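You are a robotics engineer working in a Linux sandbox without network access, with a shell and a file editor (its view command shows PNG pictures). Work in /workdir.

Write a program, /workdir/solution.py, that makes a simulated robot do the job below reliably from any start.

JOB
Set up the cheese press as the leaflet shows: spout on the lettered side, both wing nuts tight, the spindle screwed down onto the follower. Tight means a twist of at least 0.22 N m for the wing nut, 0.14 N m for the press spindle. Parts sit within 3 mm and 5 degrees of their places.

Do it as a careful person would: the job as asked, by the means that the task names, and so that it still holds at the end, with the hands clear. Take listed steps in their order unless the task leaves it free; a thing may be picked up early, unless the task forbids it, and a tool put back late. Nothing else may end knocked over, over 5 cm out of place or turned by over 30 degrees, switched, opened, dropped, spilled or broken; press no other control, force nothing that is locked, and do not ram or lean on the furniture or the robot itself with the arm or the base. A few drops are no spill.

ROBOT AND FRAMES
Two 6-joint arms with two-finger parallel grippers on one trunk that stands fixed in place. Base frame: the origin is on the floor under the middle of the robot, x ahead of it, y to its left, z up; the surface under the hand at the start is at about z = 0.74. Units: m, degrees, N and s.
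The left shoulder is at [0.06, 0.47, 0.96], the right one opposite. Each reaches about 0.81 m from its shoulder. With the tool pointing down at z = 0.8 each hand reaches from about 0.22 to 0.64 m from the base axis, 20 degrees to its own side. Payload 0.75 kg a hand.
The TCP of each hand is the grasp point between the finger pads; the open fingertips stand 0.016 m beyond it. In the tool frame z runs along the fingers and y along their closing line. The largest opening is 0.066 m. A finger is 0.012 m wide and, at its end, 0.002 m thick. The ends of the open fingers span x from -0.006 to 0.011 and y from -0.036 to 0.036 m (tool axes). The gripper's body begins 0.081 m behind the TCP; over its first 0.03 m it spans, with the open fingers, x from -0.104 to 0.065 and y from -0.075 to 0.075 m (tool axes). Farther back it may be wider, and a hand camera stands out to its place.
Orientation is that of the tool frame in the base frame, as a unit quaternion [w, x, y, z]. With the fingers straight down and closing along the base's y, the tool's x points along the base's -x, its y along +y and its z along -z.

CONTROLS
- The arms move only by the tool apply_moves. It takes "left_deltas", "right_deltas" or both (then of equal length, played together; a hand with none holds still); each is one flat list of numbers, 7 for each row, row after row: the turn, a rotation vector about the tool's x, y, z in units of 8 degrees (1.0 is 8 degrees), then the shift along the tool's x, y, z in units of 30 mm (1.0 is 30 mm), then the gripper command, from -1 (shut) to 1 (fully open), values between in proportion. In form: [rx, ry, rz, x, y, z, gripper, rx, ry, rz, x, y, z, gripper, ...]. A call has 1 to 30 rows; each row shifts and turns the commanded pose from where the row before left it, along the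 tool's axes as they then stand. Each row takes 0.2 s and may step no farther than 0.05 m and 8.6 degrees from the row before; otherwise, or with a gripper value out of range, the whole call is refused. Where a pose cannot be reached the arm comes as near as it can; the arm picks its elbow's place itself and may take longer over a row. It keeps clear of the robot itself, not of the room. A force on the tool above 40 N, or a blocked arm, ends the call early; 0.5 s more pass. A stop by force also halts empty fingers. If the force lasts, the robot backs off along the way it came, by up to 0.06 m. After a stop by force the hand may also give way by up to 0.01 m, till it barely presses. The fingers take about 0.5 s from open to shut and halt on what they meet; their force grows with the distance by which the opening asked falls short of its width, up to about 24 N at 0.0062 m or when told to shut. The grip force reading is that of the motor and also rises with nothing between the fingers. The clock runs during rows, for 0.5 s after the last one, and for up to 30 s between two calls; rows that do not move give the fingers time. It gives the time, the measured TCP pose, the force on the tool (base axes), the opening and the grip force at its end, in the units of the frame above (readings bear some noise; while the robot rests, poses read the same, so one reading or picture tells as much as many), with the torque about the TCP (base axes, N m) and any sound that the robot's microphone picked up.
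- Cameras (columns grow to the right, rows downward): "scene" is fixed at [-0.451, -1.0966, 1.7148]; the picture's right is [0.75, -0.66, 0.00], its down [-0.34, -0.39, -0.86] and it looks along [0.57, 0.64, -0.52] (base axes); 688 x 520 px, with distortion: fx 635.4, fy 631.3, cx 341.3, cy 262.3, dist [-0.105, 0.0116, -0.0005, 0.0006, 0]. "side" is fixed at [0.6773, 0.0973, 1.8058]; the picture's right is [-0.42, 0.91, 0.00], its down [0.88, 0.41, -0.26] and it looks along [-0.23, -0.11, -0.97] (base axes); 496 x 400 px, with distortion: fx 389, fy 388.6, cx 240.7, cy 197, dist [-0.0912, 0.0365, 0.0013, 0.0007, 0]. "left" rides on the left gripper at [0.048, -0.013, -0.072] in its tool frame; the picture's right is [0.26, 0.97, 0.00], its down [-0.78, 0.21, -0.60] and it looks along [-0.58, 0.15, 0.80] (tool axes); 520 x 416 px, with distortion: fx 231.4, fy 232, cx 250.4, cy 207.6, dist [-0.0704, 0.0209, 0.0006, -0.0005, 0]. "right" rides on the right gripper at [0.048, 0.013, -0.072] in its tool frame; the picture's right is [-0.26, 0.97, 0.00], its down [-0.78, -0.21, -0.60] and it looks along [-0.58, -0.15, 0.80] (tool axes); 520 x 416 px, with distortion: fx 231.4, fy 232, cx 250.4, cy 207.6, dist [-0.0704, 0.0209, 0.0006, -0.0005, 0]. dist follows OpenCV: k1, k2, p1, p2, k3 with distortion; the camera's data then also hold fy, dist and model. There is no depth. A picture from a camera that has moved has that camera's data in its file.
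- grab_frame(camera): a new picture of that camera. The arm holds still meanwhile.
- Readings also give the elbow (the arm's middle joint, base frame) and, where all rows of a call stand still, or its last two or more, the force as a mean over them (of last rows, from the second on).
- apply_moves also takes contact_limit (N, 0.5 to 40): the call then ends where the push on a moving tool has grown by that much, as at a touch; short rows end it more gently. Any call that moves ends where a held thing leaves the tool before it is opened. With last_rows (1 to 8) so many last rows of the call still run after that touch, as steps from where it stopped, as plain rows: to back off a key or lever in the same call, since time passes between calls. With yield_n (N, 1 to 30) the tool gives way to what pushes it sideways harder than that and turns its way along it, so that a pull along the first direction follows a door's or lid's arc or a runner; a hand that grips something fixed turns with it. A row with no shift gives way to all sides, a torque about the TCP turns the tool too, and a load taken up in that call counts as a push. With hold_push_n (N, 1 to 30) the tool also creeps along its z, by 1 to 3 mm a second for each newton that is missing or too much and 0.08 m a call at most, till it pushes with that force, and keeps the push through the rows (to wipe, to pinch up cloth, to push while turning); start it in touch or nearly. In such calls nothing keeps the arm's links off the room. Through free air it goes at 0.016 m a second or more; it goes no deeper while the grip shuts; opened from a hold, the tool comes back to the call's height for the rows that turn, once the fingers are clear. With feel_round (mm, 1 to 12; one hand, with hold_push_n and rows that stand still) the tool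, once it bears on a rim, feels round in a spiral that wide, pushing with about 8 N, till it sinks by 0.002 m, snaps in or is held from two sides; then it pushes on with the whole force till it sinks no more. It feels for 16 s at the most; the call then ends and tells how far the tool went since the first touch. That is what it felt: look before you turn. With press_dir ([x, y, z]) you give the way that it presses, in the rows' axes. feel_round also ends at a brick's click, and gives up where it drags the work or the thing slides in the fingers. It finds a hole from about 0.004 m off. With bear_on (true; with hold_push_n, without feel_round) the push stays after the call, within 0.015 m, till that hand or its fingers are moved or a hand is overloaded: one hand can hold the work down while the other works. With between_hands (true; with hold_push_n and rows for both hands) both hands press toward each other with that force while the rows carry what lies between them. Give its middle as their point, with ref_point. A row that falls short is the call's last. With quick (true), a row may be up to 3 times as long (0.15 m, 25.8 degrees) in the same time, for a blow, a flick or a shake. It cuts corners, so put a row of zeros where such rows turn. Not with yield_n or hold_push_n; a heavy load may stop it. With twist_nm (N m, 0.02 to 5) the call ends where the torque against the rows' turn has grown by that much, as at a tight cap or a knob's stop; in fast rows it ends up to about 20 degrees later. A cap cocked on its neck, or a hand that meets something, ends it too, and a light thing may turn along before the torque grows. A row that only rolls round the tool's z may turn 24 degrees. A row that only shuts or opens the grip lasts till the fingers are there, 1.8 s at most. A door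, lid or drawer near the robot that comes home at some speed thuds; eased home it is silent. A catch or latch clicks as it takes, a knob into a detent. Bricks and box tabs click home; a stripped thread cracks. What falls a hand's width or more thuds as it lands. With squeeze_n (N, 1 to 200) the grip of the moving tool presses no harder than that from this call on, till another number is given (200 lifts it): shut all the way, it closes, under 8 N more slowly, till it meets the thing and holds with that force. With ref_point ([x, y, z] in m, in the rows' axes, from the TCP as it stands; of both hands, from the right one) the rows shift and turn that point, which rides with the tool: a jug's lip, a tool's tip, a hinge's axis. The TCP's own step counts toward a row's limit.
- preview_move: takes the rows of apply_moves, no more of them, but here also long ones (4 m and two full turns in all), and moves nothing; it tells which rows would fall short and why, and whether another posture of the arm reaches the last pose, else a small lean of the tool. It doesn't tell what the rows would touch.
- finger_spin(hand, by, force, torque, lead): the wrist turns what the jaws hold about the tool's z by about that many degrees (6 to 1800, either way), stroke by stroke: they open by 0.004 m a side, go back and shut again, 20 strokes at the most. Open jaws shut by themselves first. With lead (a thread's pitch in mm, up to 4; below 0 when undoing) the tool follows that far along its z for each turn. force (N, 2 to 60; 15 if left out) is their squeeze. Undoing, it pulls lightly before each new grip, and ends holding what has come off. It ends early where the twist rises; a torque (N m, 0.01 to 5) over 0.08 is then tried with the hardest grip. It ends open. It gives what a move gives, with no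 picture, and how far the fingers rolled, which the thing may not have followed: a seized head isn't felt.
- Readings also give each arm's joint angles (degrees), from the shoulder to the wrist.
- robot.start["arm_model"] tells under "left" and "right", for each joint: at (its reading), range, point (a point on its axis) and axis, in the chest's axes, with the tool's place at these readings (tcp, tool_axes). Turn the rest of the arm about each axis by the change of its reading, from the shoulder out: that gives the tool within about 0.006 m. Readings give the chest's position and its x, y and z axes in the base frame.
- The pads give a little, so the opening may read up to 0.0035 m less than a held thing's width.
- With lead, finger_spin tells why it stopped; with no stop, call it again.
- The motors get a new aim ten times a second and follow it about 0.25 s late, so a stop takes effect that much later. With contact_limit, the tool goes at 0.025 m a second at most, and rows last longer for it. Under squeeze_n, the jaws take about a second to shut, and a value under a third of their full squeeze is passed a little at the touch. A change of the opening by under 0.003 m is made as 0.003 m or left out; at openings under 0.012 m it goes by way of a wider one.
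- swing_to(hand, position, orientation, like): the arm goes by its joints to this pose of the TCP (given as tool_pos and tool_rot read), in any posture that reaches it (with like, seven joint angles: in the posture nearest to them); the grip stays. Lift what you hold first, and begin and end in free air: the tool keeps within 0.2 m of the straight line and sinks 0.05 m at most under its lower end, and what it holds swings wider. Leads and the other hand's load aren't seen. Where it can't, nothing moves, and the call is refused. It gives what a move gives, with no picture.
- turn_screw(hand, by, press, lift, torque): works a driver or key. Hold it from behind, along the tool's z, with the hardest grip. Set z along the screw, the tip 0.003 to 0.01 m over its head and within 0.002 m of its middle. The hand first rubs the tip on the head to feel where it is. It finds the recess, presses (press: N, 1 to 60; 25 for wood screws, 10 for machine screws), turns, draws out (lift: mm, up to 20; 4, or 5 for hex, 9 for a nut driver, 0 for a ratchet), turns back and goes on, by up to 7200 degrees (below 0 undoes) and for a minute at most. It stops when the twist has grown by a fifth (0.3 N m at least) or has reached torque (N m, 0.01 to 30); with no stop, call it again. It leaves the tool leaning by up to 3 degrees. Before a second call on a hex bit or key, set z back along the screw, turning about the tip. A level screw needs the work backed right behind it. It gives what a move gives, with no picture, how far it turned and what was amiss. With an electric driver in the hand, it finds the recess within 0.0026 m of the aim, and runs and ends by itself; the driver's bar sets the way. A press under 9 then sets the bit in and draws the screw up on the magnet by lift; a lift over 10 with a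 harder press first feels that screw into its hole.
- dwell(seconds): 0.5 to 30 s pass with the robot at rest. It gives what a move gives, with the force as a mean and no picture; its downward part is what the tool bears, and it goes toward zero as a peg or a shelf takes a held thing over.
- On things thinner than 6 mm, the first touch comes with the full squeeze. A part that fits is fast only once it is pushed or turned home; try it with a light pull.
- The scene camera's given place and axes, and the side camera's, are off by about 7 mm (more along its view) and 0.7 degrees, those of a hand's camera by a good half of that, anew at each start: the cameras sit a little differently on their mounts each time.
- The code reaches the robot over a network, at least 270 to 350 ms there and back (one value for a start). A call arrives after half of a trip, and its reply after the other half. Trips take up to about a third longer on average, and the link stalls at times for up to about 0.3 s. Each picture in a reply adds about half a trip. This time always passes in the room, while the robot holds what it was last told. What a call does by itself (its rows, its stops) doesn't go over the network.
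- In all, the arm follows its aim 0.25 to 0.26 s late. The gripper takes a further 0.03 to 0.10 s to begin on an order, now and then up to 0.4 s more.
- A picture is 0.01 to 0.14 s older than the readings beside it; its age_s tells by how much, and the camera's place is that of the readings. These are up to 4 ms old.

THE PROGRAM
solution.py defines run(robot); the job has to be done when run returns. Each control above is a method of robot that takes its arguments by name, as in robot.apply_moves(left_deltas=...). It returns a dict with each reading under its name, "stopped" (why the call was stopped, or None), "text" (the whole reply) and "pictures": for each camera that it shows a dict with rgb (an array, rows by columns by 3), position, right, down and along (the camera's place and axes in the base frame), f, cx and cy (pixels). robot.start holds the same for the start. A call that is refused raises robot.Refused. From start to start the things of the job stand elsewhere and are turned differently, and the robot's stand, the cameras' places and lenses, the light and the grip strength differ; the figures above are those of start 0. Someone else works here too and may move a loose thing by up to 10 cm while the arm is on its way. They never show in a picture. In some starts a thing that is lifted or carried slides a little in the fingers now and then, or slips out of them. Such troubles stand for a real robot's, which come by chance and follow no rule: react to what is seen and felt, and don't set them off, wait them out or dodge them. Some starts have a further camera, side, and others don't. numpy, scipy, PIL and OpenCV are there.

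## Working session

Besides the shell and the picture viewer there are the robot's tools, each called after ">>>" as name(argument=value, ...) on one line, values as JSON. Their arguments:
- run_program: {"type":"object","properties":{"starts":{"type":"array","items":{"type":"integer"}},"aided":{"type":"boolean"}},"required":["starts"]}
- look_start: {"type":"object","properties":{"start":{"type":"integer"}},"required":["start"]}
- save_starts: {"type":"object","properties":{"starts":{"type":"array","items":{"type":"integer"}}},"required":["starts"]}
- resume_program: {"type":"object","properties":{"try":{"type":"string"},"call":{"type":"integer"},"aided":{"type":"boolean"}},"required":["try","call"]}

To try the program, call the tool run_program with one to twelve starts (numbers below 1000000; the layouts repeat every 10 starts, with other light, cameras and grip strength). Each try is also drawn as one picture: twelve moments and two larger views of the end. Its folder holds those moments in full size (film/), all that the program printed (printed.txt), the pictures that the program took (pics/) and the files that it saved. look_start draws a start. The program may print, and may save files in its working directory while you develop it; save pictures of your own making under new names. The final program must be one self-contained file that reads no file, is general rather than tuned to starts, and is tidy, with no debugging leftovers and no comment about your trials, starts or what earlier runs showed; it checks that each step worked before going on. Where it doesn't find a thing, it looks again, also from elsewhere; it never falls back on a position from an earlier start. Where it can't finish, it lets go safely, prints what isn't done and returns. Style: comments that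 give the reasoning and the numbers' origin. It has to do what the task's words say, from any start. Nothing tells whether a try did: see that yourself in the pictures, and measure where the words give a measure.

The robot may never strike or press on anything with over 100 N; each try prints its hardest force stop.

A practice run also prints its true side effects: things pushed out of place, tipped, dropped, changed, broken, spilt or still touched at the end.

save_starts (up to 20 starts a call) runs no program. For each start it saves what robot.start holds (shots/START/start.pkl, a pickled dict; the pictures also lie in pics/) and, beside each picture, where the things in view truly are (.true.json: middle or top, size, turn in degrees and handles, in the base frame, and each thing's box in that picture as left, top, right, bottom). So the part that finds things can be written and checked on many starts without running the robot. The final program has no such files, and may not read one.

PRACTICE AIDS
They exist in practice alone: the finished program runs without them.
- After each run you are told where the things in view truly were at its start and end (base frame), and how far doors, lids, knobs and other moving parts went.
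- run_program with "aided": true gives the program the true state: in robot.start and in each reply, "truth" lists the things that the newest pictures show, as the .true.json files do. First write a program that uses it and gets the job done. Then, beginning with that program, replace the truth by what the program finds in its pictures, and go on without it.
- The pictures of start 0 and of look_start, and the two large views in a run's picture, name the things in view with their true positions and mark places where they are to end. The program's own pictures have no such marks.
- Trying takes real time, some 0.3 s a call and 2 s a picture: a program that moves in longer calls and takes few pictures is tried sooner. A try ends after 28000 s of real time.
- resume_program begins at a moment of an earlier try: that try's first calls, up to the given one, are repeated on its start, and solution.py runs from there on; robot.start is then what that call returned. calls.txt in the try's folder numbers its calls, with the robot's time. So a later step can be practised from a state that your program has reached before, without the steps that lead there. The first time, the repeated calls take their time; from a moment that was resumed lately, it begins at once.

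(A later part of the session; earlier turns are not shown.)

```bash
cd /workdir; cat src/d_hand.py src/f_scene.py
```

```text
# ------------------------------------------------------------------- hands

# What the joint errors do not explain: it changes over about 25 degrees of joint travel.
HAND_SLACK = spread([0.7, 0.7, 0.9], [0.25, 0.25, 0.15])
MOUNT_SLACK = spread(3, 0.4)
FULL_GAP = 0.066
# A command never runs farther ahead of a joint than this (degrees); the motors are at their limit by then.
MOST_TRAIL = 2.5
# Degrees that each joint gives for each N m, from the readings while the hand pushes on something fixed.
GIVE = np.array([0.75, 0.2, 0.24, 0.74, 1.5, 5.5])


def camera_pose(picture):
    pose = shift(picture['position'])
    pose[:3, :3] = Rotation.from_matrix(np.array([picture[axis] for axis in ('right', 'down', 'along')]).T).as_matrix()
    return pose


class Hand(Thing):
    """One arm with its gripper and camera. Poses are true ones; angles are as the motors read them."""

    def __init__(self, robot, belief, side):
        super().__init__(side, GRIPPER, belief.put(Linkage(side), Linkage.SPREAD))
        self.robot, self.belief, self.side = robot, belief, side
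        belief.put(self, HAND_SLACK)
        self.parent.set(self.read_angles(robot.start))
        self.take(robot.start)
        self.mount = inv(self.read_pose(robot.start)) @ camera_pose(robot.start['pictures'][side])
        self.camera = belief.put(Thing(side + ' camera', None, self, self.mount), MOUNT_SLACK)
        self.command, self.opening, self.held = self.angles - self.friction(self.angles)[0], self.gap, None

    @property
    def angles(self):
        return self.parent.angles

    def read_pose(self, reply):
        pose = shift(reply[self.side + '_tool_pos'])
        pose[:3, :3] = Rotation.from_quat(np.roll(reply[self.side + '_tool_rot'], -1)).as_matrix()
        return pose

    def read_angles(self, reply):
        """From the tool's pose, which is read more finely than the joints are."""
        coarse = np.delete(reply[self.side + '_joint angles'], 2) * JOINT_SIGN[self.side]
        fine = joint_angles(self.side, self.read_pose(reply))
        return fine if fine is not None and abs(fine - coarse).max() < 3 else coarse

    def take(self, reply):
        self.moved_to(self.read_angles(reply))
        self.gap = reply[self.side + '_finger_gap']
        self.force, self.torque = (np.array(reply[self.side + key]) for key in ('_wrist_force', '_ft_torque'))

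    def moved_to(self, angles):
        travel = abs(angles - self.angles).max()
        keep = np.exp(-travel / 25 - 0.04 * min(travel, 1))
        self.local = nudged(np.eye(4), keep * twist_between(np.eye(4), self.local))
        self.belief.fade(self, keep, np.sqrt(1 - keep ** 2) * HAND_SLACK)
        self.parent.set(angles)

    def picture(self, picture=None):
        """A new view. The joints creep, so the arm's pose is taken from the picture's own data."""
        picture = picture or self.robot.grab_frame(camera=self.side)['pictures'][self.side]
        angles = joint_angles(self.side, camera_pose(picture) @ inv(self.mount))
        if angles is not None and abs(angles - self.angles).max() < 5:
            self.moved_to(angles)
        view = View(picture, self.camera)
        view.hand, view.angles = self, self.angles
        if self.gap > 0.055 and not self.held:
            self.sight_fingers(view)
        view.cover(fingers_shape(round(self.gap, 3)), self.pose)
        return view

    def sight_fingers(self, view):
        """The open fingers tell where on the gripper the camera sits."""
        covariance = self.belief.relative(self, self.camera)[1]
        if covariance[:3, :3].trace() > 0.0005 ** 2:
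            fit = view.fit(finger_edges(self.gap), self.pose, covariance)
            if fit.quality > 0.6:
                self.belief.learn(self, self.camera, fit)

    def aim(self, pose):
        """The motor angles that bring the tool truly to the pose, or None."""
        angles = joint_angles(self.side, pose @ inv(self.local))
        if angles is None or (angles < JOINT_LOW).any() or (angles > JOINT_HIGH).any():
            return None
        return angles - self.parent.basis(angles) @ self.parent.errors

    def friction(self, angles):
        """A joint rests within a band round its command: the band's middle and half width, in degrees."""
        torques = gravity_torques(self.side, angles)
        return (np.array([0, 0.45, 0.45, 0, 0, 0]) + np.array([0, 0.07, 0, 2, 0.5, 0]) * torques,
                np.array([0.12, 0.35, 0.42, 0.27, 0.27, 0.22]) + np.array([0, 0.055, 0, 0, 0, 0]) * abs(torques))

    def send(self, commands, **options):
        """Commands these motor angles one after the other. Returns why the robot stopped early, or None."""
        rows, last = [], chain(self.side, self.command)[2]
        for command in commands:
            pose = chain(self.side, command)[2]
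            step = twist_between(np.eye(4), inv(last) @ pose)
            rows.append([*np.degrees(step[3:]) / 8, *step[:3] / 0.03, 2 * self.opening / FULL_GAP - 1])
            last = pose
        for first in range(0, len(rows), 30):
            deltas = np.clip(rows[first:first + 30], -9, [9] * 6 + [1]).ravel().tolist()
            self.reply = self.robot.apply_moves(**{self.side + '_deltas': deltas}, **options)
            self.take(self.reply)
            if self.reply['stopped']:
                self.command = self.angles - self.friction(self.angles)[0]
                return self.reply['stopped']
        self.command = commands[-1]
        return None

    def follow(self, path, touching=False, **options):
        """Moves through these motor angles, leading each joint by the friction that it has to overcome.

        In free air the command ends in the middle of the friction band, where the joints do not creep."""
        middle, half = self.friction(self.angles)
        start = last = self.angles
        trail, commands = np.clip(start - self.command - middle, -MOST_TRAIL, MOST_TRAIL), []
        for angles in path:
            middle, half = self.friction(angles)
            way = np.sign(angles - last)
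            due = np.clip(abs(angles - last) / 0.06 - 0.3, 0, 1) * (-way * trail < half)
            trail = trail + due * (-way * half - trail)
            commands.append(angles - middle - trail)
            last = angles
        commands += [commands[-1]] * 2 + [last - middle] * (not touching)
        stopped = self.send(subdivided([self.command] + commands, self.side), **options)
        if not stopped and not touching:
            # Only changes of the command matter, so loads and model errors are dropped from the reckoning here.
            trail = np.where(abs(self.angles - start) > 2, 0, self.angles - self.command - middle)
            self.command = self.angles - middle - np.clip(trail, -half, half)
        return stopped

    def line(self, goal, step=0.012):
        """Motor angles along the straight way to the pose."""
        start = self.pose
        twist = twist_between(start, goal)
        count = int(max(norm(twist[:3]) / step, np.degrees(norm(twist[3:])) / 4)) + 1
        path = [self.aim(nudged(start, twist * k / count)) for k in range(1, count + 1)]
        if path[-1] is None:
            raise Trouble(f'the {self.side} hand does not reach {goal[:3, 3].round(3)}')
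        return [angles for angles in path if angles is not None]

    def move(self, goal, step=0.012, **options):
        return self.follow(self.line(goal, step), **options)

    def settle(self, goal, within=0.001, point=np.zeros(3), tries=6):
        """Corrects until that point of the tool is so near its goal; the joints stick and slip by about 1 mm."""
        for _ in range(tries):
            error = twist_between(self.pose @ shift(point), goal @ shift(point))
            if norm(error[:3]) < within and np.degrees(norm(error[3:])) < max(0.8, 500 * within):
                return True
            if self.move(goal):
                break
        return False

    def dab(self, goal, rise, press):
        """Rises to so far over the pose and comes down to so far under it, with every joint arriving from the same
        side each time. Where the tool lands then repeats to about 0.4 mm, so a miss can be allowed for."""
        heights = np.arange(rise, -press - 0.001, -0.002)
        path = [self.aim(raised(goal, height)) for height in heights]
        if any(angles is None for angles in path):
            raise Trouble(f'the {self.side} hand does not reach {goal[:3, 3].round(3)}')
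        # 0.3 degrees take every joint through its play; that is made up in the first third of the way down.
        detour = 0.3 * np.sign(path[0] - path[-1]) * np.clip(1 - 3 * (rise - heights) / (rise + press), 0, 1)[:, None]
        lifted = self.line(raised(self.pose, max(0, goal[2, 3] + rise - self.pose[2, 3])), 0.004)
        return self.follow([*lifted, path[0] + detour[0], *(path + detour)], touching=True)

    def levers(self):
        """The torque on each joint for each N that pushes the tool up."""
        axes, pivots, tool = chain(self.side, self.angles)
        return np.cross(axes, tool[:3, 3] - pivots)[:, 2]

    def loaded(self, angles, force):
        """The command with which the arm sinks to these angles against that force, without wandering sideways."""
        middle, half = self.friction(angles)
        sinking = np.clip((self.aim(raised(self.pose, -0.002)) - self.aim(self.pose)) / 0.06, -1, 1)
        return angles - middle + sinking * half - GIVE * self.levers() * force

    def press(self, goal, most, slack=0.0):
        """Pushes straight down to the pose with up to so many N and returns the height that is left.

        Within the slack of the goal, a stall is taken for the end."""
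        stiffness = 1 / np.radians(GIVE @ self.levers() ** 2)
        force, drift = 0, np.zeros(3)
        for _ in range(80):
            height = self.pose[2, 3] - goal[2, 3]
            # A step that is not followed adds 6 N.
            step = min(6 / stiffness, height + slack + 0.001)
            angles = self.line(shift(-drift) @ raised(goal, height - step))[-1]
            stopped = self.send(np.linspace(self.command, self.loaded(angles, force), 4)[1:])
            error = (self.pose - goal)[:3, 3]
            missed = step - (height - error[2])
            force, drift = max(0, force + 0.7 * stiffness * missed), np.clip(drift + 0.5 * error, -0.006, 0.006) * [1, 1, 0]
            say('  press', (error * 1000).round(1), round(force, 1), self.force, self.gap)
            if stopped or force > most or error[2] < -slack + 0.0005 or error[2] < slack and missed > 0.8 * step:
                break
        return error[2]

    def relax(self):
        """Takes back what the command has run ahead of the arm while it touched something."""
        self.send(subdivided([self.command, self.angles - self.friction(self.angles)[0]], self.side))

    def grip(self, opening, squeeze=200):
        self.opening = min(opening, FULL_GAP)
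        return self.send([self.command], squeeze_n=squeeze)


def subdivided(path, side):
    """The path after its first point, with points put in so that no row exceeds 35 mm or 7.5 degrees."""
    result = []
    for start, end in zip(path, path[1:]):
        twist = twist_between(chain(side, start)[2], chain(side, end)[2])
        count = int(max(norm(twist[:3]) / 0.035, np.degrees(norm(twist[3:])) / 7.5, abs(end - start).max() / 12)) + 1
        result += list(np.linspace(start, end, count + 1)[1:])
    return result


# ---------------------------------------------------------------- planning

def strain(side, tool):
    """Near 0 for a pose that the arm takes with ease, 1 at a joint's limit, infinite beyond."""
    angles = joint_angles(side, tool)
    margins = -1 if angles is None else np.minimum(angles - JOINT_LOW, JOINT_HIGH - angles)
    return np.exp(-margins / 15).sum() if np.min(margins) > 3 else np.inf


def cheapest(options):
    """Of (rough cost, function for the rest of the cost, result), the result that costs least, or None."""
    least, best = np.inf, None
    for rough, rest, result in sorted(options, key=lambda option: option[0]):
        if rough >= least:
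            break
        cost = rough + rest()
        if cost < least:
            least, best = cost, result
    return best


def rest_angles(side):
    """Drawn in and high, beside the work."""
    return joint_angles(side, shift(SHOULDER[side] + [0.24, 0, 0.1]) @ pointing(0, 0))


class Planner:
    """Knows what stands where, and finds free poses and ways for the hands."""

    def __init__(self, robot):
        self.robot, self.belief, self.things, self.tips = robot, Filter(), [], []
        self.hands = self.left, self.right = [Hand(robot, self.belief, side) for side in ('left', 'right')]
        self.chance = np.random.default_rng(0)

    def other(self, hand):
        return self.right if hand is self.left else self.left

    def obstacles(self, hand, ignore=(), other_hand=True):
        other = self.other(hand)
        return ([(thing.shape, thing.pose) for thing in self.things if thing is not hand.held and thing not in ignore]
                + [(ROOM, np.eye(4))] + [(GRIPPER, other.pose), (fingers_shape(round(other.gap, 3)), other.pose)] * other_hand)

    def room_at(self, hand, angles, obstacles, gap=None, load=None, table=True):
        """The least clearance of gripper, forearm, fingers and load (a shape and its pose in the tool frame).

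        The gripper's size is known less well than the fingers' is, so 8 mm are taken off its clearance."""
        _, pivots, tool = chain(hand.side, angles + hand.parent.terms @ hand.parent.errors)
        parts = [(GRIPPER, tool, 0.008), (fingers_shape(round(hand.gap if gap is None else gap, 3)), tool, 0)]
        if load:
            parts.append((load[0], tool @ load[1], 0))
        forearm = np.linspace(pivots[2], pivots[3], 12)
        least = min(place(pose, shape.skin)[:, 2].min() - TABLE for shape, pose, _ in parts[:3 if table else 1])
        for other, other_pose in obstacles:
            least = min(least, other.distance(place(inv(other_pose), forearm)) - 0.045,
                        *[clearance(shape, pose, other, other_pose) - doubt for shape, pose, doubt in parts])
        return least

    def way_to(self, hand, goal):
        """A free way in joint space: straight if it can be, else by one or two points that lie higher."""
        obstacles, start = self.obstacles(hand), hand.angles
        load = hand.held and (hand.held.shape, hand.held.local)
        room = functools.partial(self.room_at, hand, obstacles=obstacles, load=load)
        ends = [(chain(hand.side, angles)[2][:3, 3], room(angles)) for angles in (start, goal)]

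        def free(angles):
            # 2 cm cover what the arm cuts off its corners; near the ends there is only what the ends have.
            here = chain(hand.side, angles)[2][:3, 3]
            return room(angles) > min(0.02, *[0.7 * least - 0.002 + 0.1 * norm(here - point) for point, least in ends])

        def higher(angles, height):
            tool = shift(0, 0, height) @ chain(hand.side, angles)[2]
            for inwards in np.arange(0, 0.3, 0.02):
                result = hand.aim(shift(inwards * (SHOULDER[hand.side] - tool[:3, 3]) * [1, 1, 0]) @ tool)
                if result is not None:
                    return result
            return angles

        plain = [[], *[[higher((start + goal) / 2, h)] for h in (0.05, 0.12)],
                 *[[higher(start, a), higher(goal, b)] for a, b in itertools.product((0.04, 0.1, 0.2), repeat=2)]]
        chancy = ([np.clip(higher(end, self.chance.uniform(0, 0.25)) + self.chance.normal(0, [12, 10, 12, 10, 10, 20]),
                           JOINT_LOW, JOINT_HIGH) for end in (start, goal)] for _ in range(150))
        for stops in itertools.chain(plain, chancy):
            path = subdivided([start, *stops, goal], hand.side)
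            if all(map(free, stops + path[2::3] + path[1::3] + path[::3])):
                return path
        return None

    def travel(self, hand, goal):
        """Goes to a pose, or to motor angles, round whatever stands between."""
        angles = hand.aim(goal) if goal.ndim == 2 else goal
        path = None if angles is None else self.way_to(hand, angles)
        if path is None:
            raise Trouble(f'no free way for the {hand.side} hand')
        # Shorter first and last steps, so that neither the arm nor its load is jerked.
        path = [(2 * hand.angles + path[0]) / 3, *path[:-1], (2 * path[-1] + [hand.angles, *path][-2]) / 3, path[-1]]
        stopped = hand.follow(path)
        if stopped:
            raise Trouble(f'the {hand.side} hand was stopped on its way: {stopped}')
```

```bash
cd /workdir; cat src/c_view.py src/e_find.py
```

```text
# ---------------------------------------------------------------- pictures

# The best twist; what the picture alone says of it, in information form; how many edge points, and what part fit.
Fit = namedtuple('Fit', 'twist information pull points quality')
NO_FIT = Fit(np.zeros(6), np.zeros((6, 6)), np.zeros(6), 0, 0)
EDGE_WAYS = 8
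BORDER = 64


class View:
    """One picture of a hand camera. Its pose is kept up to date by the filter."""

    def __init__(self, picture, camera):
        self.camera = camera
        self.image = cv2.GaussianBlur(picture['rgb'].astype(np.float32), (0, 0), 0.6)
        self.size = np.array(self.image.shape[1::-1])
        self.focal = np.array([picture['f'], picture.get('fy', picture['f'])])
        self.centre = np.array([picture['cx'], picture['cy']])
        self.distortion = np.array(picture.get('dist', np.zeros(5)), float)
        self.covered = np.zeros(self.image.shape[:2], bool)
        self.maps, self.fits = {}, {}

    @property
    def eye(self):
        return self.camera.pose[:3, 3]

    def project(self, points):
        """Pixels of the points; those behind or far beside the camera come out beside the picture."""
        local = place(inv(self.camera.pose), points)
        x, y = np.moveaxis(np.clip(local[..., :2] / np.maximum(local[..., 2:], 1e-6), -2, 2), -1, 0)
        k1, k2, p1, p2, k3 = self.distortion
        r2 = x * x + y * y
        radial = 1 + r2 * (k1 + r2 * (k2 + r2 * k3))
        return self.centre + self.focal * np.stack([x * radial + 2 * p1 * x * y + p2 * (r2 + 2 * x * x),
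                                                    y * radial + 2 * p2 * x * y + p1 * (r2 + 2 * y * y)], -1)

    def rays(self, pixels):
        plane = cv2.undistortPoints(((pixels - self.centre) / self.focal).reshape(-1, 1, 2), np.eye(3), self.distortion)
        return np.c_[plane[:, 0], np.ones(len(plane))] @ self.camera.pose[:3, :3].T

    def at_height(self, pixels, z):
        rays = self.rays(np.asarray(pixels, float))
        return self.eye + rays * (z - self.eye[2]) / np.minimum(rays[:, 2:], -1e-3)

    def cover(self, shape, pose):
        """Marks the pixels that show this shape (the fingers), so that its edges are not taken for a part's."""
        columns, rows = (np.arange(2, n, 4.0) for n in self.size)
        far = self.eye + self.rays(np.stack(np.meshgrid(columns, rows), -1))
        hidden = shape.hides(place(inv(pose), far), place(inv(pose), self.eye), 0.0005)
        self.covered = cv2.resize(hidden.reshape(len(rows), -1).astype(np.float32), self.size) > 0.2

    def free(self, pixels):
        index = np.clip(pixels.round().astype(int), 0, self.size - 1)
        return ((pixels > 3) & (pixels < self.size - 4)).all(-1) & ~self.covered[index[..., 1], index[..., 0]]

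    def sample(self, pixels, layer=None):
        flat = pixels.reshape(len(pixels), -1, 2).astype(np.float32)
        values = cv2.remap(self.image if layer is None else layer, flat, None, cv2.INTER_LINEAR,
                           borderMode=cv2.BORDER_REPLICATE)
        return values.reshape(pixels.shape[:-1] + values.shape[2:])

    def outline(self, shape, pose, blockers=()):
        """The shape's visible edge points in the room, their pixels and the edges' normals in the picture."""
        eye = place(inv(pose), self.eye)
        local, ways = shape.outline(eye)
        points = place(pose, shape.rounded(local, ways, eye))
        pixels = self.project(points)
        seen = np.flatnonzero(self.free(pixels))
        seen = seen[~shape.hides(local[seen], eye)]
        for other, other_pose in blockers:
            seen = seen[~other.hides(place(inv(other_pose), points[seen]), place(inv(other_pose), self.eye), 0.0005)]
        along = self.project(points[seen] + 1e-4 * ways[seen] @ pose[:3, :3].T) - pixels[seen]
        along /= norm(along, axis=1, keepdims=True) + 1e-12
        return points[seen], pixels[seen], along[:, ::-1] * [1, -1]

    def flow(self, points, about):
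        """How the points' pixels move with a twist about that point: (points, 2, 6)."""
        steps = np.stack([self.project(points + 1e-6 * axis) - self.project(points) for axis in (X, Y, Z)], -1) * 1e6
        return np.concatenate([steps, np.cross((points - about)[:, None], steps)], -1)

    def nearest_edges(self, pixels, normals, reach):
        """For each pixel the offset along its normal to the most likely edge, and that edge's contrast."""
        offsets = np.arange(-reach - 1, reach + 1.01, 0.5)
        track = pixels[:, None] + normals[:, None] * offsets[:, None]
        colours = sum(self.sample(track + k * normals[:, None, ::-1] * [1, -1]) for k in (-1, 0, 1)) / 3
        slope = norm(colours[:, 2:] - colours[:, :-2], axis=2)
        before, here, after = slope[:, :-2], slope[:, 1:-1], slope[:, 2:]
        found = offsets[2:-2] + np.clip(0.25 * (before - after) / np.minimum(before - 2 * here + after, -1e-6), -1, 1)
        # Contrast counts against the brightness; the 25 keeps the grain of dark places from passing as edges.
        contrast = (here >= before) * (here > after) * here / (colours[:, 2:-2].mean(2) + 25)
        best = np.arange(len(pixels)), (np.minimum(contrast, 0.25) * np.exp(-(found / reach) ** 2)).argmax(1)
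        return found[best], contrast[best]

    def edge_maps(self, level=0):
        """For each of some directions, how near every pixel is to such an edge (0 to 255), with a border.

        With each level the edges are spread twice as wide."""
        if level not in self.maps:
            if level:
                size = 2 ** level + 1
                maps = [cv2.blur(cv2.dilate(edge, np.ones((size - 2, size - 2))), (size, size)) for edge in self.edge_maps(level - 1)]
            else:
                gx, gy = (cv2.Sobel(self.image, -1, *order) / 8 for order in ((1, 0), (0, 1)))
                slopes = [norm(gx * float(np.cos(a)) + gy * float(np.sin(a)), axis=2) for a in np.arange(EDGE_WAYS) * np.pi / EDGE_WAYS]
                edges = [10 * (slopes[k] - slopes[k - EDGE_WAYS // 2]) / (self.image.mean(2) + 25) for k in range(EDGE_WAYS)]
                maps = [self.bordered(cv2.GaussianBlur(np.clip(edge, 0, 1), (0, 0), 1.0), 0.15) for edge in edges]
            self.maps[level] = np.array(maps)
        return self.maps[level]

    def bordered(self, layer, unknown):
        return (255 * np.pad(np.where(self.covered, unknown, layer), BORDER, constant_values=unknown)).astype(np.uint8)

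    def index(self, pixels):
        return np.clip(pixels.round().astype(int) + BORDER, 0, self.size + 2 * BORDER - 1)

    def colours(self):
        """Every pixel's colour against the green table's; where little of that shows, as this camera last saw it."""
        if 'colours' not in self.maps:
            red, green, blue = np.moveaxis(np.log(self.image + 8), -1, 0)
            colours = np.dstack([red - green, blue - green, green])
            pixels = self.project(np.mgrid[0.22:0.8:0.01, -0.6:0.6:0.01, TABLE:1].reshape(3, -1).T)
            table = colours[tuple(pixels[self.free(pixels)].round().astype(int).T[::-1])]
            table = table[(table[:, 0] < -0.07) & (table[:, 1] < 0)]
            if len(table) > 150 or not hasattr(self.camera, 'table'):
                self.camera.table = np.median(table, 0)
            self.maps['colours'] = colours - self.camera.table
        return self.maps['colours']

    def edge_scores(self, pixels, normals, level=0):
        index = self.index(pixels)
        way = np.round(np.arctan2(normals[..., 1], normals[..., 0]) / np.pi * EDGE_WAYS).astype(int) % EDGE_WAYS
        return self.edge_maps(level)[way, index[..., 1], index[..., 0]].mean(-1) / 255

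    def fit(self, shape, pose, covariance, blockers=()):
        """The twist of the shape that lays its edges on the picture's, given how uncertain the pose is."""
        root = np.linalg.cholesky(covariance + 1e-12 * np.eye(6))
        points, pixels, normals = self.outline(shape, pose, blockers)
        if len(points) < 12:
            return NO_FIT
        some = slice(0, None, len(points) // 150 + 1)
        pixels, normals, flow = pixels[some], normals[some], self.flow(points[some], pose[:3, 3]) @ root
        doubt = np.percentile(norm(np.einsum('ni,nij->nj', normals, flow), axis=1), 70)
        fits, draw = [], np.random.default_rng(0)
        while len(fits) < (4 if doubt > 1 else 1) and all(fit.quality < 0.9 for _, fit in fits):
            # Where the edges may be pixels away, draw likely twists and home in on those that score best.
            best, width = np.zeros((1, 6)), 1.3 * (doubt > 1)
            while width * doubt > 0.4:
                tries = np.vstack([best, best[draw.integers(len(best), size=900)] + width * draw.normal(size=(900, 6))])
                level = int(np.clip(np.log2(width * doubt) - len(fits) % 2 - 0.5, 0, 3))
                scores = self.edge_scores(pixels + np.moveaxis(flow @ tries.T, -1, 0), normals, level)
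                best, width = tries[np.argsort(0.004 * (tries ** 2).sum(1) - scores)[:12]], 0.6 * width
            units, fit = self.refine(shape, pose, root, best[0], blockers)
            fits.append((fit.quality - 0.004 * units @ units, fit))
        return max(fits, key=lambda scored: scored[0])[1]

    def refine(self, shape, pose, root, units, blockers):
        """Gauss-Newton with ever shorter searches, in units of the prior's spread.

        Neighbouring points share their errors, so all together count as no more than 20 measurements of 0.5 px."""
        for reach in (4, 3, 3, 2, 2):
            points, pixels, normals = self.outline(shape, nudged(pose, root @ units), blockers)
            if len(points) < 12:
                return units, NO_FIT
            rows = np.einsum('ni,nij->nj', normals, self.flow(points, pose[:3, 3] + (root @ units)[:3]))
            offsets, contrast = self.nearest_edges(pixels, normals, reach)
            weights = np.clip(contrast / 0.1, 0, 1) * (contrast > 0.03) / (1 + (offsets / (0.3 * reach)) ** 2) ** 2
            weights *= min(1, 20 / (weights.sum() + 1e-9)) / 0.5 ** 2
            information = rows.T @ (rows * weights[:, None])
            pull = information @ root @ units + rows.T @ (weights * offsets)
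            units = np.linalg.solve(np.eye(6) + root.T @ information @ root, root.T @ pull)
        return units, Fit(root @ units, information, pull, len(points), np.mean((abs(offsets) < 1) & (contrast > 0.03)))


# ------------------------------------------------------------------ filter

class Thing:
    """Something with a pose in its parent's frame. Its errors are a twist in the parent's axes."""
    unknowns, lost = 6, False

    def __init__(self, name, shape=None, parent=None, local=np.eye(4)):
        self.name, self.shape, self.parent, self.local = name, shape, parent, local

    @property
    def pose(self):
        return self.parent.pose @ self.local if self.parent else self.local

    def effect(self, about):
        """The twist about that point of the room which each of the unknowns causes."""
        axes = self.parent.pose[:3, :3] if self.parent else np.eye(3)
        return np.block([[axes, cross_matrix(self.pose[:3, 3] - about) @ axes], [np.zeros((3, 3)), axes]])

    def correct(self, step):
        self.local = nudged(self.local, step)


class Linkage(Thing):
    """An arm's true tool pose. Each joint is off its reading by an offset, a sag and a play that gravity takes up."""
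    unknowns = 18
    # In degrees, and degrees for each N m: the sizes that the robot's description and calibration pictures give.
    SPREAD = np.array([1, 1, 1, 2.5, 2.5, 2.5, 0, 0.06, 0.1, 0.6, 0.6, 0.6, 0, 0, 0, 0.12, 0.12, 0.12])

    def __init__(self, side):
        super().__init__(side + ' arm')
        self.side, self.errors = side, np.zeros(18)

    def basis(self, angles):
        torques = gravity_torques(self.side, angles)
        return np.hstack([np.eye(6), np.diag(torques), np.diag(np.tanh(torques / 0.05))])

    def set(self, angles):
        self.angles, self.terms = angles, self.basis(angles)
        self.correct(0)

    def effect(self, about):
        return np.radians(np.hstack([np.cross(self.axes, about - self.pivots), self.axes]).T) @ self.terms

    def correct(self, step):
        self.errors = self.errors + step
        self.axes, self.pivots, self.local = chain(self.side, self.angles + self.terms @ self.errors)


class Filter:
    """One Kalman filter for both arms' errors, the cameras' mounts and all parts' poses."""

    def __init__(self):
        self.slots, self.covariance = {}, np.zeros((0, 0))

    def put(self, thing, deviations):
        """Takes the thing in, or forgets how it was measured; it is now known this well."""
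        if thing not in self.slots:
            self.slots[thing] = slice(len(self.covariance), len(self.covariance) + thing.unknowns)
            self.covariance = np.pad(self.covariance, (0, thing.unknowns))
        self.fade(thing, 0, deviations)
        return thing

    def fade(self, thing, keep, deviations):
        slot = self.slots[thing]
        self.covariance[slot] *= keep
        self.covariance[:, slot] *= keep
        self.covariance[slot, slot] += np.diag(np.square(deviations))

    def effect(self, thing, about):
        matrix = np.zeros((6, len(self.covariance)))
        while thing:
            matrix[:, self.slots[thing]] = thing.effect(about)
            thing = thing.parent
        return matrix

    def relative(self, thing, other):
        """How the unknowns move the thing against the other, and the covariance of that twist."""
        about = thing.pose[:3, 3]
        matrix = self.effect(thing, about) - self.effect(other, about)
        return matrix, matrix @ self.covariance @ matrix.T

    def learn(self, thing, other, fit):
        """Takes in a fit of the thing against the other."""
        matrix, covariance = self.relative(thing, other)
        shared = self.covariance @ matrix.T
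        gain = shared @ inv(np.eye(6) + fit.information @ covariance)
        self.covariance -= gain @ fit.information @ shared.T
        self.covariance = (self.covariance + self.covariance.T) / 2
        for each, slot in self.slots.items():
            each.correct(gain[slot] @ fit.pull)


# ---------------------------------------------------------- finding things

def grid(*axes):
    return np.array(list(itertools.product(*axes)))


def round_about(radius, *heights):
    return np.array([place(turn(Z, angle), np.array([radius, 0, z])) for z in heights for angle in range(0, 360, 40)])


# Colours are log(red / green), log(blue / green) and log(green), each less the table's, which takes out the light
# and the camera's cast: their measured mean and spread. Then points that show in that colour, the part of the edges
# that fits at the least when the pose is right, the ways in which the thing can lie (turns about x and about its own
# axis), and by how many degrees it may be off these. Large things come first, since they calibrate the arms.
Looks = namedtuple('Looks', 'colour spread core quality rests tumble', defaults=([(0, 0)], 0))
LOOKS = {
    'base': Looks((0.35, -0.1, 0.27), (0.06, 0.07, 0.25),
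                  grid(np.linspace(-0.11, 0.11, 6), (-0.07, -0.02, 0.02, 0.07), [BASE_TOP]), 0.78),
    'board': Looks((0.36, -0.09, -0.25), (0.07, 0.08, 0.35),
                   grid(np.linspace(-0.1, 0.1, 6), (-0.08, -0.02, 0.02, 0.08), [BOARD_TOP]), 0.68),
    'leaflet': Looks((0.29, 0.08, 0.55), (0.08, 0.1, 0.3),
                     np.array([(x, 0.506 * z, z) for x in np.linspace(-0.2, 0.2, 7) for z in (0.006, 0.085, 0.16)]), 0.6),
    'mold': Looks((0.22, 0.05, 0.22), (0.08, 0.12, 0.35), round_about(0.043, 0.01, 0.045, 0.08), 0.72),
    'tray': Looks((0.19, 0.15, 0.28), (0.06, 0.07, 0.3),
                  np.vstack([round_about(0.052, 0.01), round_about(0.03, 0.003),
                             grid(both(0.005), (-0.075, -0.088, -0.1), [0.008])]), 0.6),
    'crossbar': Looks((0.59, -0.25, -0.12), (0.08, 0.09, 0.3), grid(np.linspace(-0.11, 0.11, 8), both(0.011), [0.015]), 0.8),
    'follower': Looks((0.57, -0.19, -0.3), (0.08, 0.11, 0.3),
                      np.vstack([round_about(0.038, 0.006), round_about(0.013, 0.04)]), 0.72),
    'tube': Looks((0.27, 0, -0.4), (0.12, 0.15, 0.5), grid([0], [0], np.linspace(0.01, 0.115, 8)), 0.8),
    'washer': Looks((-0.22, 0.58, -0.3), (0.16, 0.18, 0.35), round_about(0.009, 0.003), 0.7),
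    'nut': Looks((0.39, -0.85, -0.1), (0.13, 0.28, 0.6),
                 np.array([(sign * x, 0, z) for sign in SIGNS
                           for x, z in ((0.004, 0.004), (0.004, 0.011), (0.012, 0.011), (0.018, 0.012), (0.018, 0.018))]),
                 0.68, [(0, 0), *itertools.product((90, 126), (-17, 0, 17))], 8),
    'spindle': Looks((0.2, 0.2, -1), (0.14, 0.14, 0.45), round_about(0.015, 0.064), 0.66, [(90, 0), (73, 0), (180, 0)], 2)}
PAIRS = 'tube', 'washer', 'nut'
# The middle of the part of the table that the arms reach, and its half widths.
FIELD = (0.53, -0.03), (0.36, 0.68)


@functools.lru_cache(None)
def template(shape, bearing, height):
    """48 of the edge points that show from this direction (in steps of 15 degrees), and a point beside each."""
    eye = shape.middle + place(turn(Z, 15 * bearing) @ turn(Y, -15 * height), 0.3 * X)
    points, ways = shape.outline(eye)
    seen = np.flatnonzero(~shape.hides(points, eye))
    some = seen[np.linspace(0, len(seen) - 1, 48).astype(int)]
    return np.array([points[some], points[some] + 1e-4 * ways[some]])


def placed(poses, points):
    """The points, or a set of points for each, under each of many poses."""
    return points @ poses[:, :3, :3].swapaxes(1, 2) + poses[:, None, :3, 3]


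# A thing found: how convincing it is, the view, and its pose in the camera's frame.
Sighting = namedtuple('Sighting', 'merit view local')


class Search:
    """Looks for one kind of thing in one picture: colours suggest poses, edges and colours together pick the best."""

    def __init__(self, view, kind, known, chance):
        self.view, self.kind, self.known, self.chance = view, kind, known, chance
        self.shape, self.looks = SHAPES[kind], LOOKS[kind]
        self.plates = [thing for thing in known if thing.name in PLATES and self.shape.radius < 0.07]
        self.likeness = np.exp(-(((view.colours() - self.looks.colour) / self.looks.spread) ** 2).sum(2) / 3)
        self.bordered = view.bordered(self.likeness, 0.3)

    def middles(self, poses):
        return placed(poses, self.shape.middle[None])[:, 0]

    def settled(self, poses):
        """The poses lowered onto the table, or onto the base, the board or a stand on it where they are over one."""
        floor = np.full(len(poses), TABLE)
        for plate in self.plates:
            over = place(inv(plate.pose), self.middles(poses))[:, :2]
            floor[(abs(over) < PLATES[plate.name][0]).all(1)] = TABLE + PLATES[plate.name][1]
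            if (plate.name, self.kind) == ('board', 'washer'):
                floor[norm(over[:, None] - STANDS, axis=2).min(1) < 0.016] = TABLE + STAND_TOP
        poses[:, 2, 3] = floor - ((poses[:, 2, :3] @ self.shape.skin[::3].T).min(1) if self.looks.tumble else 0)
        return poses

    def suggestions(self, count=4000):
        """Poses that put some point of the core on some pixel of the right colour, over the table."""
        pixels = grid(*[np.arange(1, size, 2) for size in self.view.size])
        weights = cv2.erode(self.likeness * ~self.view.covered, np.ones((2, 2)))[pixels[:, 1], pixels[:, 0]] ** 3
        spots = self.view.at_height(pixels, TABLE + self.shape.middle[2])
        weights = weights * (abs(spots[:, :2] - FIELD[0]) < FIELD[1]).all(1) + 1e-12
        pixels = pixels[self.chance.choice(len(pixels), count, p=weights / weights.sum())]
        rests = np.array(self.looks.rests)[self.chance.integers(len(self.looks.rests), size=count)]
        poses = np.tile(np.eye(4), (count, 1, 1))
        poses[:, :3, :3] = Rotation.from_euler('ZXZ', np.c_[self.chance.uniform(0, 360, count), rests], True).as_matrix()
        core = self.looks.core[self.chance.integers(len(self.looks.core), size=(count, 1))]
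        for _ in range(3):
            points = placed(self.settled(poses), core)[:, 0]
            poses[:, :3, 3] += self.view.at_height(pixels, points[:, 2:]) - points
        return self.settled(poses[(abs(poses[:, :2, 3] - FIELD[0]) < FIELD[1]).all(1)])

    def colour_scores(self, poses):
        index = self.view.index(self.view.project(placed(poses, self.looks.core)))
        return self.bordered[index[..., 1], index[..., 0]].mean(1) / 255

    def scores(self, poses, level=0):
        x, y, z = (np.einsum('nij,ni->nj', poses[:, :3, :3], self.view.eye - poses[:, :3, 3]) - self.shape.middle).T
        steps = (np.degrees([np.arctan2(y, x), np.arctan2(z, np.hypot(x, y))]) / 15).round().astype(int).T
        points = np.array([template(self.shape, *step) for step in steps.tolist()])
        pixels, beside = (self.view.project(placed(poses, points[:, k])) for k in (0, 1))
        return self.view.edge_scores(pixels, (beside - pixels)[..., ::-1] * [1, -1], level) + 0.7 * self.colour_scores(poses)

    def improved(self, poses):
        """Scatters copies round the best poses, ever more closely; returns the best score and pose."""
        pixel = norm(self.view.eye - poses[0, :3, 3]) / self.view.focal[0]
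        for width, level in ((5, 2), (4, 2), (3, 1), (2, 1), (1.3, 0), (0.8, 0)):
            copies = poses[self.chance.integers(len(poses), size=200)]
            middles = self.middles(copies)
            turns = self.chance.normal(size=(200, 3)) * [self.looks.tumble / 20, self.looks.tumble / 20, 1]
            turns *= min(0.3, width * pixel / self.shape.radius)
            copies[:, :3, :3] = Rotation.from_rotvec(turns).as_matrix() @ copies[:, :3, :3]
            copies[:, :3, 3] += middles - self.middles(copies) + self.chance.normal(0, 0.7 * width * pixel, (200, 3))
            poses = np.vstack([poses, self.settled(copies)])
            scores = self.scores(poses, level)
            poses = poses[np.argsort(-scores)[:8]]
        return scores.max(), poses[0]

    def vacant(self, pose, least):
        middle = place(pose, self.shape.middle)
        return all(norm(middle - place(thing.pose, thing.shape.middle)) > 0.016
                   and clearance(self.shape, pose, thing.shape, thing.pose, 0) > least
                   for thing in self.known if thing not in self.plates)

    def candidates(self):
        """The best poses from a few different places and turns, best first."""
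        poses, results = self.suggestions(), []
        colours = self.colour_scores(poses)
        poses = poses[np.argsort(-colours)[:min(1500, (colours > 0.35).sum())]]
        poses = poses[np.argsort(-self.scores(poses, 2))] if len(poses) else poses
        while len(poses) and len(results) < 5:
            apart = norm(placed(poses, self.looks.core) - place(poses[0], self.looks.core), axis=2).mean(1) / self.shape.radius
            away = norm(self.middles(poses) - self.middles(poses[:1]), axis=1) / self.shape.radius
            if self.vacant(poses[0], -0.012):
                results.append(self.improved(poses[apart < 0.3][:8]))
                poses = poses[(apart > 0.3) & ((away > 0.5) | (len(results) < 3))]
            else:
                poses = poses[away > 0.3]
        return [pose for _, pose in sorted(results, key=lambda result: -result[0]) if self.vacant(pose, -0.006)]

    def sightings(self, slack):
        """The candidates whose edges truly fit, given so much slack; whole, near and clear ones count most."""
        found, blockers = [], [(thing.shape, thing.pose) for thing in self.known]
        for pose in self.candidates()[:3]:
            eye = place(inv(pose), self.view.eye)
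            if norm(eye) < 0.48 + self.shape.radius:
                fit = self.view.fit(self.shape, pose, np.diag(slack ** 2), blockers)
                pose = nudged(pose, fit.twist)
                shown = fit.points / np.sum(~self.shape.hides(self.shape.outline(eye)[0], eye))
                if fit.quality > self.looks.quality and shown > 0.45:
                    merit = fit.quality + self.scores(pose[None])[0] + 0.3 * shown - norm(eye)
                    found.append(Sighting(merit, self.view, inv(self.view.camera.pose) @ pose))
        return found
```

```bash
cd /workdir; cat src/f_sight.py src/g_skills.py src/i_parts.py
```

```text
# ------------------------------------------------------------------ looking

# How far a thing may have been nudged on its support, or have slid between the pads.
NUDGED, SLID = spread([4, 4, 0.3], [0.2, 0.2, 4]), spread([4, 0.5, 4], [1.5, 7, 2])
# Tool poses (x, y, z, azimuth, lean, roll) from which the left camera sees its side of the table. They are higher
# than all parts. The right arm takes them mirrored.
SURVEY = ((0.27, 0.36, 1.04, 0, 0, 0), (0.28, 0.1, 1.04, 0, 0, 0), (0.43, 0.06, 1.04, -20, 15, 20),
          (0.46, 0.3, 1.02, 0, 10, 0), (0.64, 0.3, 1.02, -20, 20, 50), (0.55, 0.48, 1.0, -80, 20, 0),
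          (0.38, 0.42, 1.0, -60, 25, 0))
# The middle of what the fingers leave free of a picture, as a direction in the tool frame.
SIGHT = place(turn(Y, -15), Z)
HALF_TURN = turn(Z, 180)
# The shade of lettered wood varies more than this, that of plain wood less (see marks).
LETTERED = 0.012


def resting_slack(kind, mm=3, degrees=4):
    """What is unknown of a thing that has been laid on its support in one of its ways."""
    tumble = LOOKS[kind].tumble
    return spread([mm, mm, 0.4 + tumble / 3], [0.15 + tumble, 0.15 + tumble, degrees])


class Finder(Planner):
    """Finds the things and keeps their poses up to date."""

    def named(self, name):
        return [thing for thing in self.things if thing.name == name]

    @property
    def base(self):
        return self.named('base')[0]

    def attach(self, thing, parent, deviations, pose=None):
        """From now on the thing moves with the parent (None: it stands in the room)."""
        pose = thing.pose if pose is None else pose
        thing.parent, thing.local = parent, inv(parent.pose) @ pose if parent else pose
        self.belief.put(thing, deviations)

    def blockers(self, thing, view):
        other = self.other(view.hand)
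        return [(each.shape, each.pose) for each in self.things
                if each is not thing and not (thing.name == 'tip' and each is thing.parent)
                ] + [(GRIPPER, other.pose), (fingers_shape(round(other.gap, 3)), other.pose)]

    def look(self, hand, *doubtful, view=None):
        """Takes a picture and measures all known things in it. The view tells how well each of them fitted.

        The doubtful ones may have been nudged or have slid in the fingers."""
        view = view or hand.picture()
        for thing in sorted(self.things + self.tips, key=lambda thing: (thing in doubtful, -thing.shape.radius)):
            if thing.name != 'leaflet':
                self.measure(view, thing, thing in doubtful)
        return view

    def measure(self, view, thing, doubtful=False):
        if norm(view.eye - thing.pose[:3, 3]) > 0.3 + 3 * thing.shape.radius:
            return
        covariance = self.belief.relative(thing, view.camera)[1]
        fit = view.fit(thing.shape, thing.pose, covariance, self.blockers(thing, view))
        if doubtful and fit.points > 20 and fit.quality < 0.8:
            slack = SLID if isinstance(thing.parent, Hand) else NUDGED
            effect = thing.effect(thing.pose[:3, 3]) * slack
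            wide = view.fit(thing.shape, thing.pose, covariance + effect @ effect.T, self.blockers(thing, view))
            if wide.quality > max(0.65, fit.quality + 0.12):
                self.belief.fade(thing, 1, slack)
                fit = wide
        if fit.points > 20:
            view.fits[thing] = fit.quality
            if fit.quality > 0.58:
                self.belief.learn(thing, view.camera, fit)

    def sightings(self, view, kind, thing=None):
        """Searches the view for that kind, wherever no known thing but the one that is sought stands."""
        known = [other for other in self.things if other is not thing and other.parent is not thing or not thing]
        # The arm's own errors tilt and lift the table in the picture.
        arm = self.belief.effect(view.camera, view.eye)
        tilt = np.sqrt(np.diag(arm @ self.belief.covariance @ arm.T)) * [0, 0, 1, 1, 1, 0]
        slack = np.hypot(resting_slack(kind), tilt + 0.15 * tilt[3] * np.array([1, 1, 1, 0, 0, 0]))
        return Search(view, kind, known, self.chance).sightings(slack)

    def adopt(self, thing, sighting, anew=True):
        """Takes the sighting for the thing: as its new place, or as one more measurement of the old one."""
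        view, pose = sighting.view, sighting.view.camera.pose @ sighting.local
        if thing.name == 'base' and thing in self.things and pose[:3, 0] @ thing.pose[:3, 0] < 0:
            pose = pose @ HALF_TURN
        if anew:
            level = pose if LOOKS[thing.name].tumble else shift(pose[:3, 3]) @ turn(Z, heading(pose[:3, 0]))
            search = Search(view, thing.name, [other for other in self.things if other is not thing], self.chance)
            self.attach(thing, None, resting_slack(thing.name, 30, 20), search.settled(level[None].copy())[0])
        fit = view.fit(thing.shape, pose, np.diag(spread(2, 1) ** 2), self.blockers(thing, view))
        if thing.name != 'leaflet':
            offset = twist_between(thing.pose, pose)
            self.belief.learn(thing, view.camera, fit._replace(pull=fit.pull + fit.information @ offset))
        thing.lost = False

    def recalled(self, views):
        """Yields older views, each with its arm reckoned to be where it then was."""
        now = [hand.angles for hand in self.hands]
        for view in views:
            view.hand.moved_to(view.angles)
            yield view
        for hand, angles in zip(self.hands, now):
            hand.moved_to(angles)

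    def tour(self, hand, scatter=0):
        """Yields views from the survey poses, which are scattered by so much for a second look."""
        sign = 1 if hand is self.left else -1
        self.withdraw(self.other(hand))
        for pose in SURVEY:
            x, y, z, azimuth, lean, roll = pose + scatter * self.chance.normal(0, [0.04, 0.05, 0, 25, 6, 25])
            angles = hand.aim(shift(x, sign * y, z + 0.03 * scatter) @ pointing(sign * azimuth, lean, sign * roll))
            if angles is not None and self.way_to(hand, angles):
                self.travel(hand, angles)
                yield hand.picture()

    def survey(self):
        """Finds all things. The base, seen from everywhere, first tells how far off each arm's joints read."""
        for scatter in (0, 1, 1, 1):
            views = [view for hand in (self.right, self.left) for view in self.tour(hand, scatter)]
            for kind in LOOKS:
                for _ in range(self.missing(kind) * (kind == 'base' or bool(self.things))):
                    self.discover(kind, views)
            for view in self.recalled(views):
                self.look(view.hand, view=view)
            missing = [kind for kind in LOOKS if self.missing(kind)]
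            if not missing or missing == ['leaflet']:
                return
        raise Trouble('did not find: ' + ', '.join(missing))

    def missing(self, kind):
        return 1 + (kind in PAIRS) - len(self.named(kind))

    def discover(self, kind, views):
        found = [max(seen, key=lambda sighting: sighting.merit)
                 for view in self.recalled(views) if (seen := self.sightings(view, kind))]
        found.sort(key=lambda sighting: -sighting.merit)
        thing = Thing(kind, SHAPES[kind])
        for sighting, view in zip(found, self.recalled([sighting.view for sighting in found]), strict=True):
            if thing not in self.things:
                self.adopt(thing, sighting)
                self.things.append(thing)
            elif kind == 'base' and norm((view.camera.pose @ sighting.local - thing.pose)[:3, 3]) < 0.08:
                self.adopt(thing, sighting, anew=False)

    def vantage(self, hand, point, distance, side=Z, avoid=(), coming=()):
        """Motor angles with which the camera sees the point from about that side, or None.

        It shuns the sides of the points to avoid, and keeps off the obstacles that are coming."""
        obstacles = self.obstacles(hand)

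        def hindrance(angles, eye):
            around = point + (eye - point) * 0.1 + 0.012 * np.array([X, -X, Y, -Y, Z])
            hidden = np.any([shape.hides(place(inv(pose), around), place(inv(pose), eye))
                             for shape, pose in obstacles if shape.distance(place(inv(pose), point[None])) > 0.003], 0)
            return 3 * hidden.mean() if self.room_at(hand, angles, [*obstacles, *coming]) > 0.02 else np.inf

        options = []
        for azimuth, lean, roll, far in itertools.product(range(0, 360, 30), range(0, 76, 15), (0, -60, 60, 180), (1, 1.3, 1.7)):
            tool = pointing(azimuth, lean, roll)
            back = -place(tool, SIGHT)
            eye = point + far * distance * back
            tool[:3, 3] = eye - place(tool, hand.camera.local[:3, 3])
            if strain(hand.side, tool) < np.inf and (angles := hand.aim(tool)) is not None:
                cost = 0.5 * strain(hand.side, tool) + far + angle_between(back, side) / 40 + abs(angles - hand.angles).max() / 300
                cost += 2 * any(angle_between(back, old - point) < 25 for old in avoid)
                options.append((cost, functools.partial(hindrance, angles, eye), angles))
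        return cheapest(options)

    def look_at(self, hand, thing, point=None, distance=None, side=Z, avoid=()):
        point = place(thing.pose, thing.shape.middle) if point is None else point
        angles = self.vantage(hand, point, distance or 0.14 + thing.shape.radius, side, avoid)
        if angles is None:
            raise Trouble(f'the {hand.side} camera gets no view of the {thing.name}')
        self.travel(hand, angles)
        return self.look(hand, thing)

    def watch(self, hand, point, poses):
        """Has the other camera look at the point across this hand's line of sight, clear of its poses to come."""
        other, across = self.other(hand), np.cross(Z, point - hand.camera.pose[:3, 3])
        across = across / norm(across) * np.sign(across @ (SHOULDER[other.side] - point))
        coming = [(shape, pose) for pose in poses for shape in (GRIPPER, fingers_shape(FULL_GAP))]
        angles = self.vantage(other, point, 0.15, across + 0.35 * Z, coming=coming)
        if angles is None:
            raise Trouble(f'the {other.side} camera gets no view of the work')
        self.travel(other, angles)

    def find(self, hand, thing):
        """Finds a thing that may have been moved or dropped: first where it was, then all over the table."""
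        def views():
            eyes = []
            for distance in (0.16, 0.28, 0.25):
                with contextlib.suppress(Trouble):
                    yield self.look_at(hand, thing, distance=distance + thing.shape.radius, avoid=eyes)
                    eyes.append(hand.camera.pose[:3, 3])
            for each, scatter in itertools.product((hand, self.other(hand)), (0, 1)):
                for view in self.tour(each, scatter):
                    yield self.look(each, view=view)

        for view in views():
            found = self.sightings(view, thing.name, thing)
            if found:
                return self.adopt(thing, max(found, key=lambda sighting: sighting.merit))
        raise Trouble(f'the {thing.name} is nowhere to be seen')

    def marks(self, face):
        """How much the shade varies where the lettering would be if the base stood so; None if no hand sees there."""
        spots = grid(np.arange(-0.112, -0.04, 0.001), [-BASE_HALF[1]], np.arange(0.009, 0.02, 0.001))
        for hand in sorted(self.hands, key=lambda hand: norm(place(self.base.pose @ face, spots[0]) - SHOULDER[hand.side])):
            with contextlib.suppress(Trouble):
                self.withdraw(self.other(hand))
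                pose = self.base.pose @ face
                view = self.look_at(hand, self.base, place(pose, spots.mean(0)), 0.13, 0.6 * Z - pose[:3, 1])
                pose = self.base.pose @ face
                points, eye = place(pose, spots), place(inv(pose), view.eye) - spots.mean(0)
                hidden = np.any([shape.hides(place(inv(at), points), place(inv(at), view.eye), 0.003)
                                 for shape, at in self.blockers(self.base, view)], 0) | ~view.free(view.project(points))
                say('marks', hand.side, eye, hidden.mean())
                # Letters run together at less than 0.5 px a mm.
                if hidden.mean() < 0.4 and -eye[1] * view.focal[0] / (eye @ eye) > 500:
                    shade = np.log(view.sample(view.project(points)).mean(1) + 8).reshape(-1, 11)
                    return np.median(abs(shade - cv2.blur(shade, (1, 9))).ravel()[~hidden])
        return None

    def read_lettering(self):
        """Turns the base's frame round if the lettering is on its other long side."""
        faces = sorted((np.eye(4), HALF_TURN), key=lambda face: -(self.base.pose @ face)[0, 1])
        marks = [self.marks(face) for face in faces]
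        say('lettering', marks)
        if marks == [None, None]:
            raise Trouble('neither long side of the base can be seen')
        self.base.local = self.base.local @ faces[np.argmax([LETTERED if mark is None else mark for mark in marks])]

    def withdraw(self, hand):
        if abs(hand.angles - rest_angles(hand.side)).max() > 5:
            self.travel(hand, rest_angles(hand.side))


# ------------------------------------------------------------------ skills

# A tool pose in the thing's frame, the gap that holding it reads as, the gap to come and go with, and a price.
Grasp = namedtuple('Grasp', 'local width opening price')
HOVER = 0.04


def by_pose(function):
    """Remembers the results for poses, which come up many times where a thing is round."""
    results = {}

    def remembered(pose, *rest):
        key = (pose.round(4) + 0.0).tobytes(), *rest
        if key not in results:
            results[key] = function(pose, *rest)
        return results[key]
    return remembered


class Worker(Finder):
    """Takes hold of things and sets them down."""

    def choose(self, hand, thing, grasps, targets, rise=HOVER):
        """The grasp and the target pose with which arm and fingers have most room at both ends, or None."""
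        others = self.obstacles(hand, ignore=[thing])

        @by_pose
        def effort(tool, height):
            return (strain(hand.side, tool) + strain(hand.side, raised(tool, height))) / 2

        @by_pose
        def crowding(tool, gap, height):
            room = min(self.room_at(hand, hand.aim(raised(tool, h)), others, gap) + 0.05 * h
                       for h in (0, height / 2, height) if hand.aim(raised(tool, h)) is not None)
            return 2 * np.exp(-room / 0.004) if room > 0.0005 else np.inf

        options = []
        for grasp in grasps:
            start = thing.pose @ grasp.local
            if effort(start, HOVER) < np.inf:
                for target in targets:
                    end = target @ grasp.local
                    options.append((grasp.price + effort(start, HOVER) + effort(end, rise),
                                    lambda start=start, end=end, gap=grasp.opening:
                                    crowding(start, gap, HOVER) + crowding(end, gap, rise), (grasp, target)))
        return cheapest(options)

    def reach(self, hand, thing, grasp):
        """Brings the open fingers round the thing, measuring it on the way."""
        self.travel(hand, raised(thing.pose @ grasp.local, HOVER))
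        if self.look(hand, thing).fits.get(thing, 0) < 0.55:
            thing.lost = True
            raise Trouble(f'the {thing.name} is not where it was')
        hand.grip(grasp.opening)
        hand.settle(raised(thing.pose @ grasp.local, HOVER / 2), 0.002)
        self.look(hand, thing)
        hand.settle(thing.pose @ grasp.local, 0.0015, tries=3)

    def take(self, hand, thing, grasp):
        self.reach(hand, thing, grasp)
        hand.grip(0)
        if abs(hand.gap - grasp.width) > 0.003:
            raise Trouble(f'the fingers closed to {hand.gap * 1000:.1f} mm on the {thing.name}')
        # The pads centre the thing and square it up; only along their faces may it lie off.
        local = inv(grasp.local)
        local[[0, 2], 3] = (inv(hand.pose) @ thing.pose)[[0, 2], 3]
        self.attach(thing, hand, spread([1.5, 0.5, 1.5], [1.5, 3, 2]), hand.pose @ local)
        hand.held = thing

    def release(self, hand, opening, parent=None, rise=HOVER):
        thing, hand.held = hand.held, None
        self.attach(thing, parent, spread(1.5, [1, 1, 1.5]))
        hand.grip(opening)
        hand.move(raised(hand.pose, rise))


# ------------------------------------------------------------ grasps of the parts

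AZIMUTHS = range(0, 360, 15)
YAWS = [turn(Z, azimuth) for azimuth in AZIMUTHS]


def wall_grasps(radius, rim, depth, bearings, opening):
    """Pinches of a round wall. The tool leans along the wall, so that both pads lie flat on it."""
    return [Grasp(turn(Z, bearing) @ shift(radius, 0, rim - depth) @ pointing(side, lean, roll) @ shift(-PAD_X, 0, 0),
                  0.002, opening, (lean / 45) ** 2 + roll / 600)
            for bearing in bearings for side in (-90, 90) for lean in range(0, 50, 8) for roll in (0, 180)]


def round_grasps(heights, leans, width, opening, easy=90):
    return [Grasp(shift(0, 0, height) @ pointing(azimuth, lean, roll) @ shift(-PAD_X, 0, 0), width, opening,
                  (lean / easy) ** 2 + roll / 600)
            for height in heights for azimuth in AZIMUTHS for lean in leans for roll in (0, 180)]


# The tray's spout leaves it at a bearing of -90 degrees.
TRAY_GRASPS = wall_grasps(0.0604, 0.0198, -0.001, range(-60, 241, 15), 0.02)
MOLD_GRASPS = wall_grasps(0.0464, 0.085, 0.004, AZIMUTHS, 0.02)
FOLLOWER_GRASPS = round_grasps([0.036], range(0, 64, 8), 0.035, 0.052)
TUBE_GRASPS = round_grasps([0.113], range(0, 36, 4), 0.0185, 0.04, 14)
CROSSBAR_GRASPS = [Grasp(shift(0, 0, 0.02) @ pointing(azimuth, lean) @ shift(-PAD_X, 0, 0), 0.033, 0.052, (lean / 40) ** 2)
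                   for azimuth in (0, 180) for lean in range(-24, 25, 8)]
```

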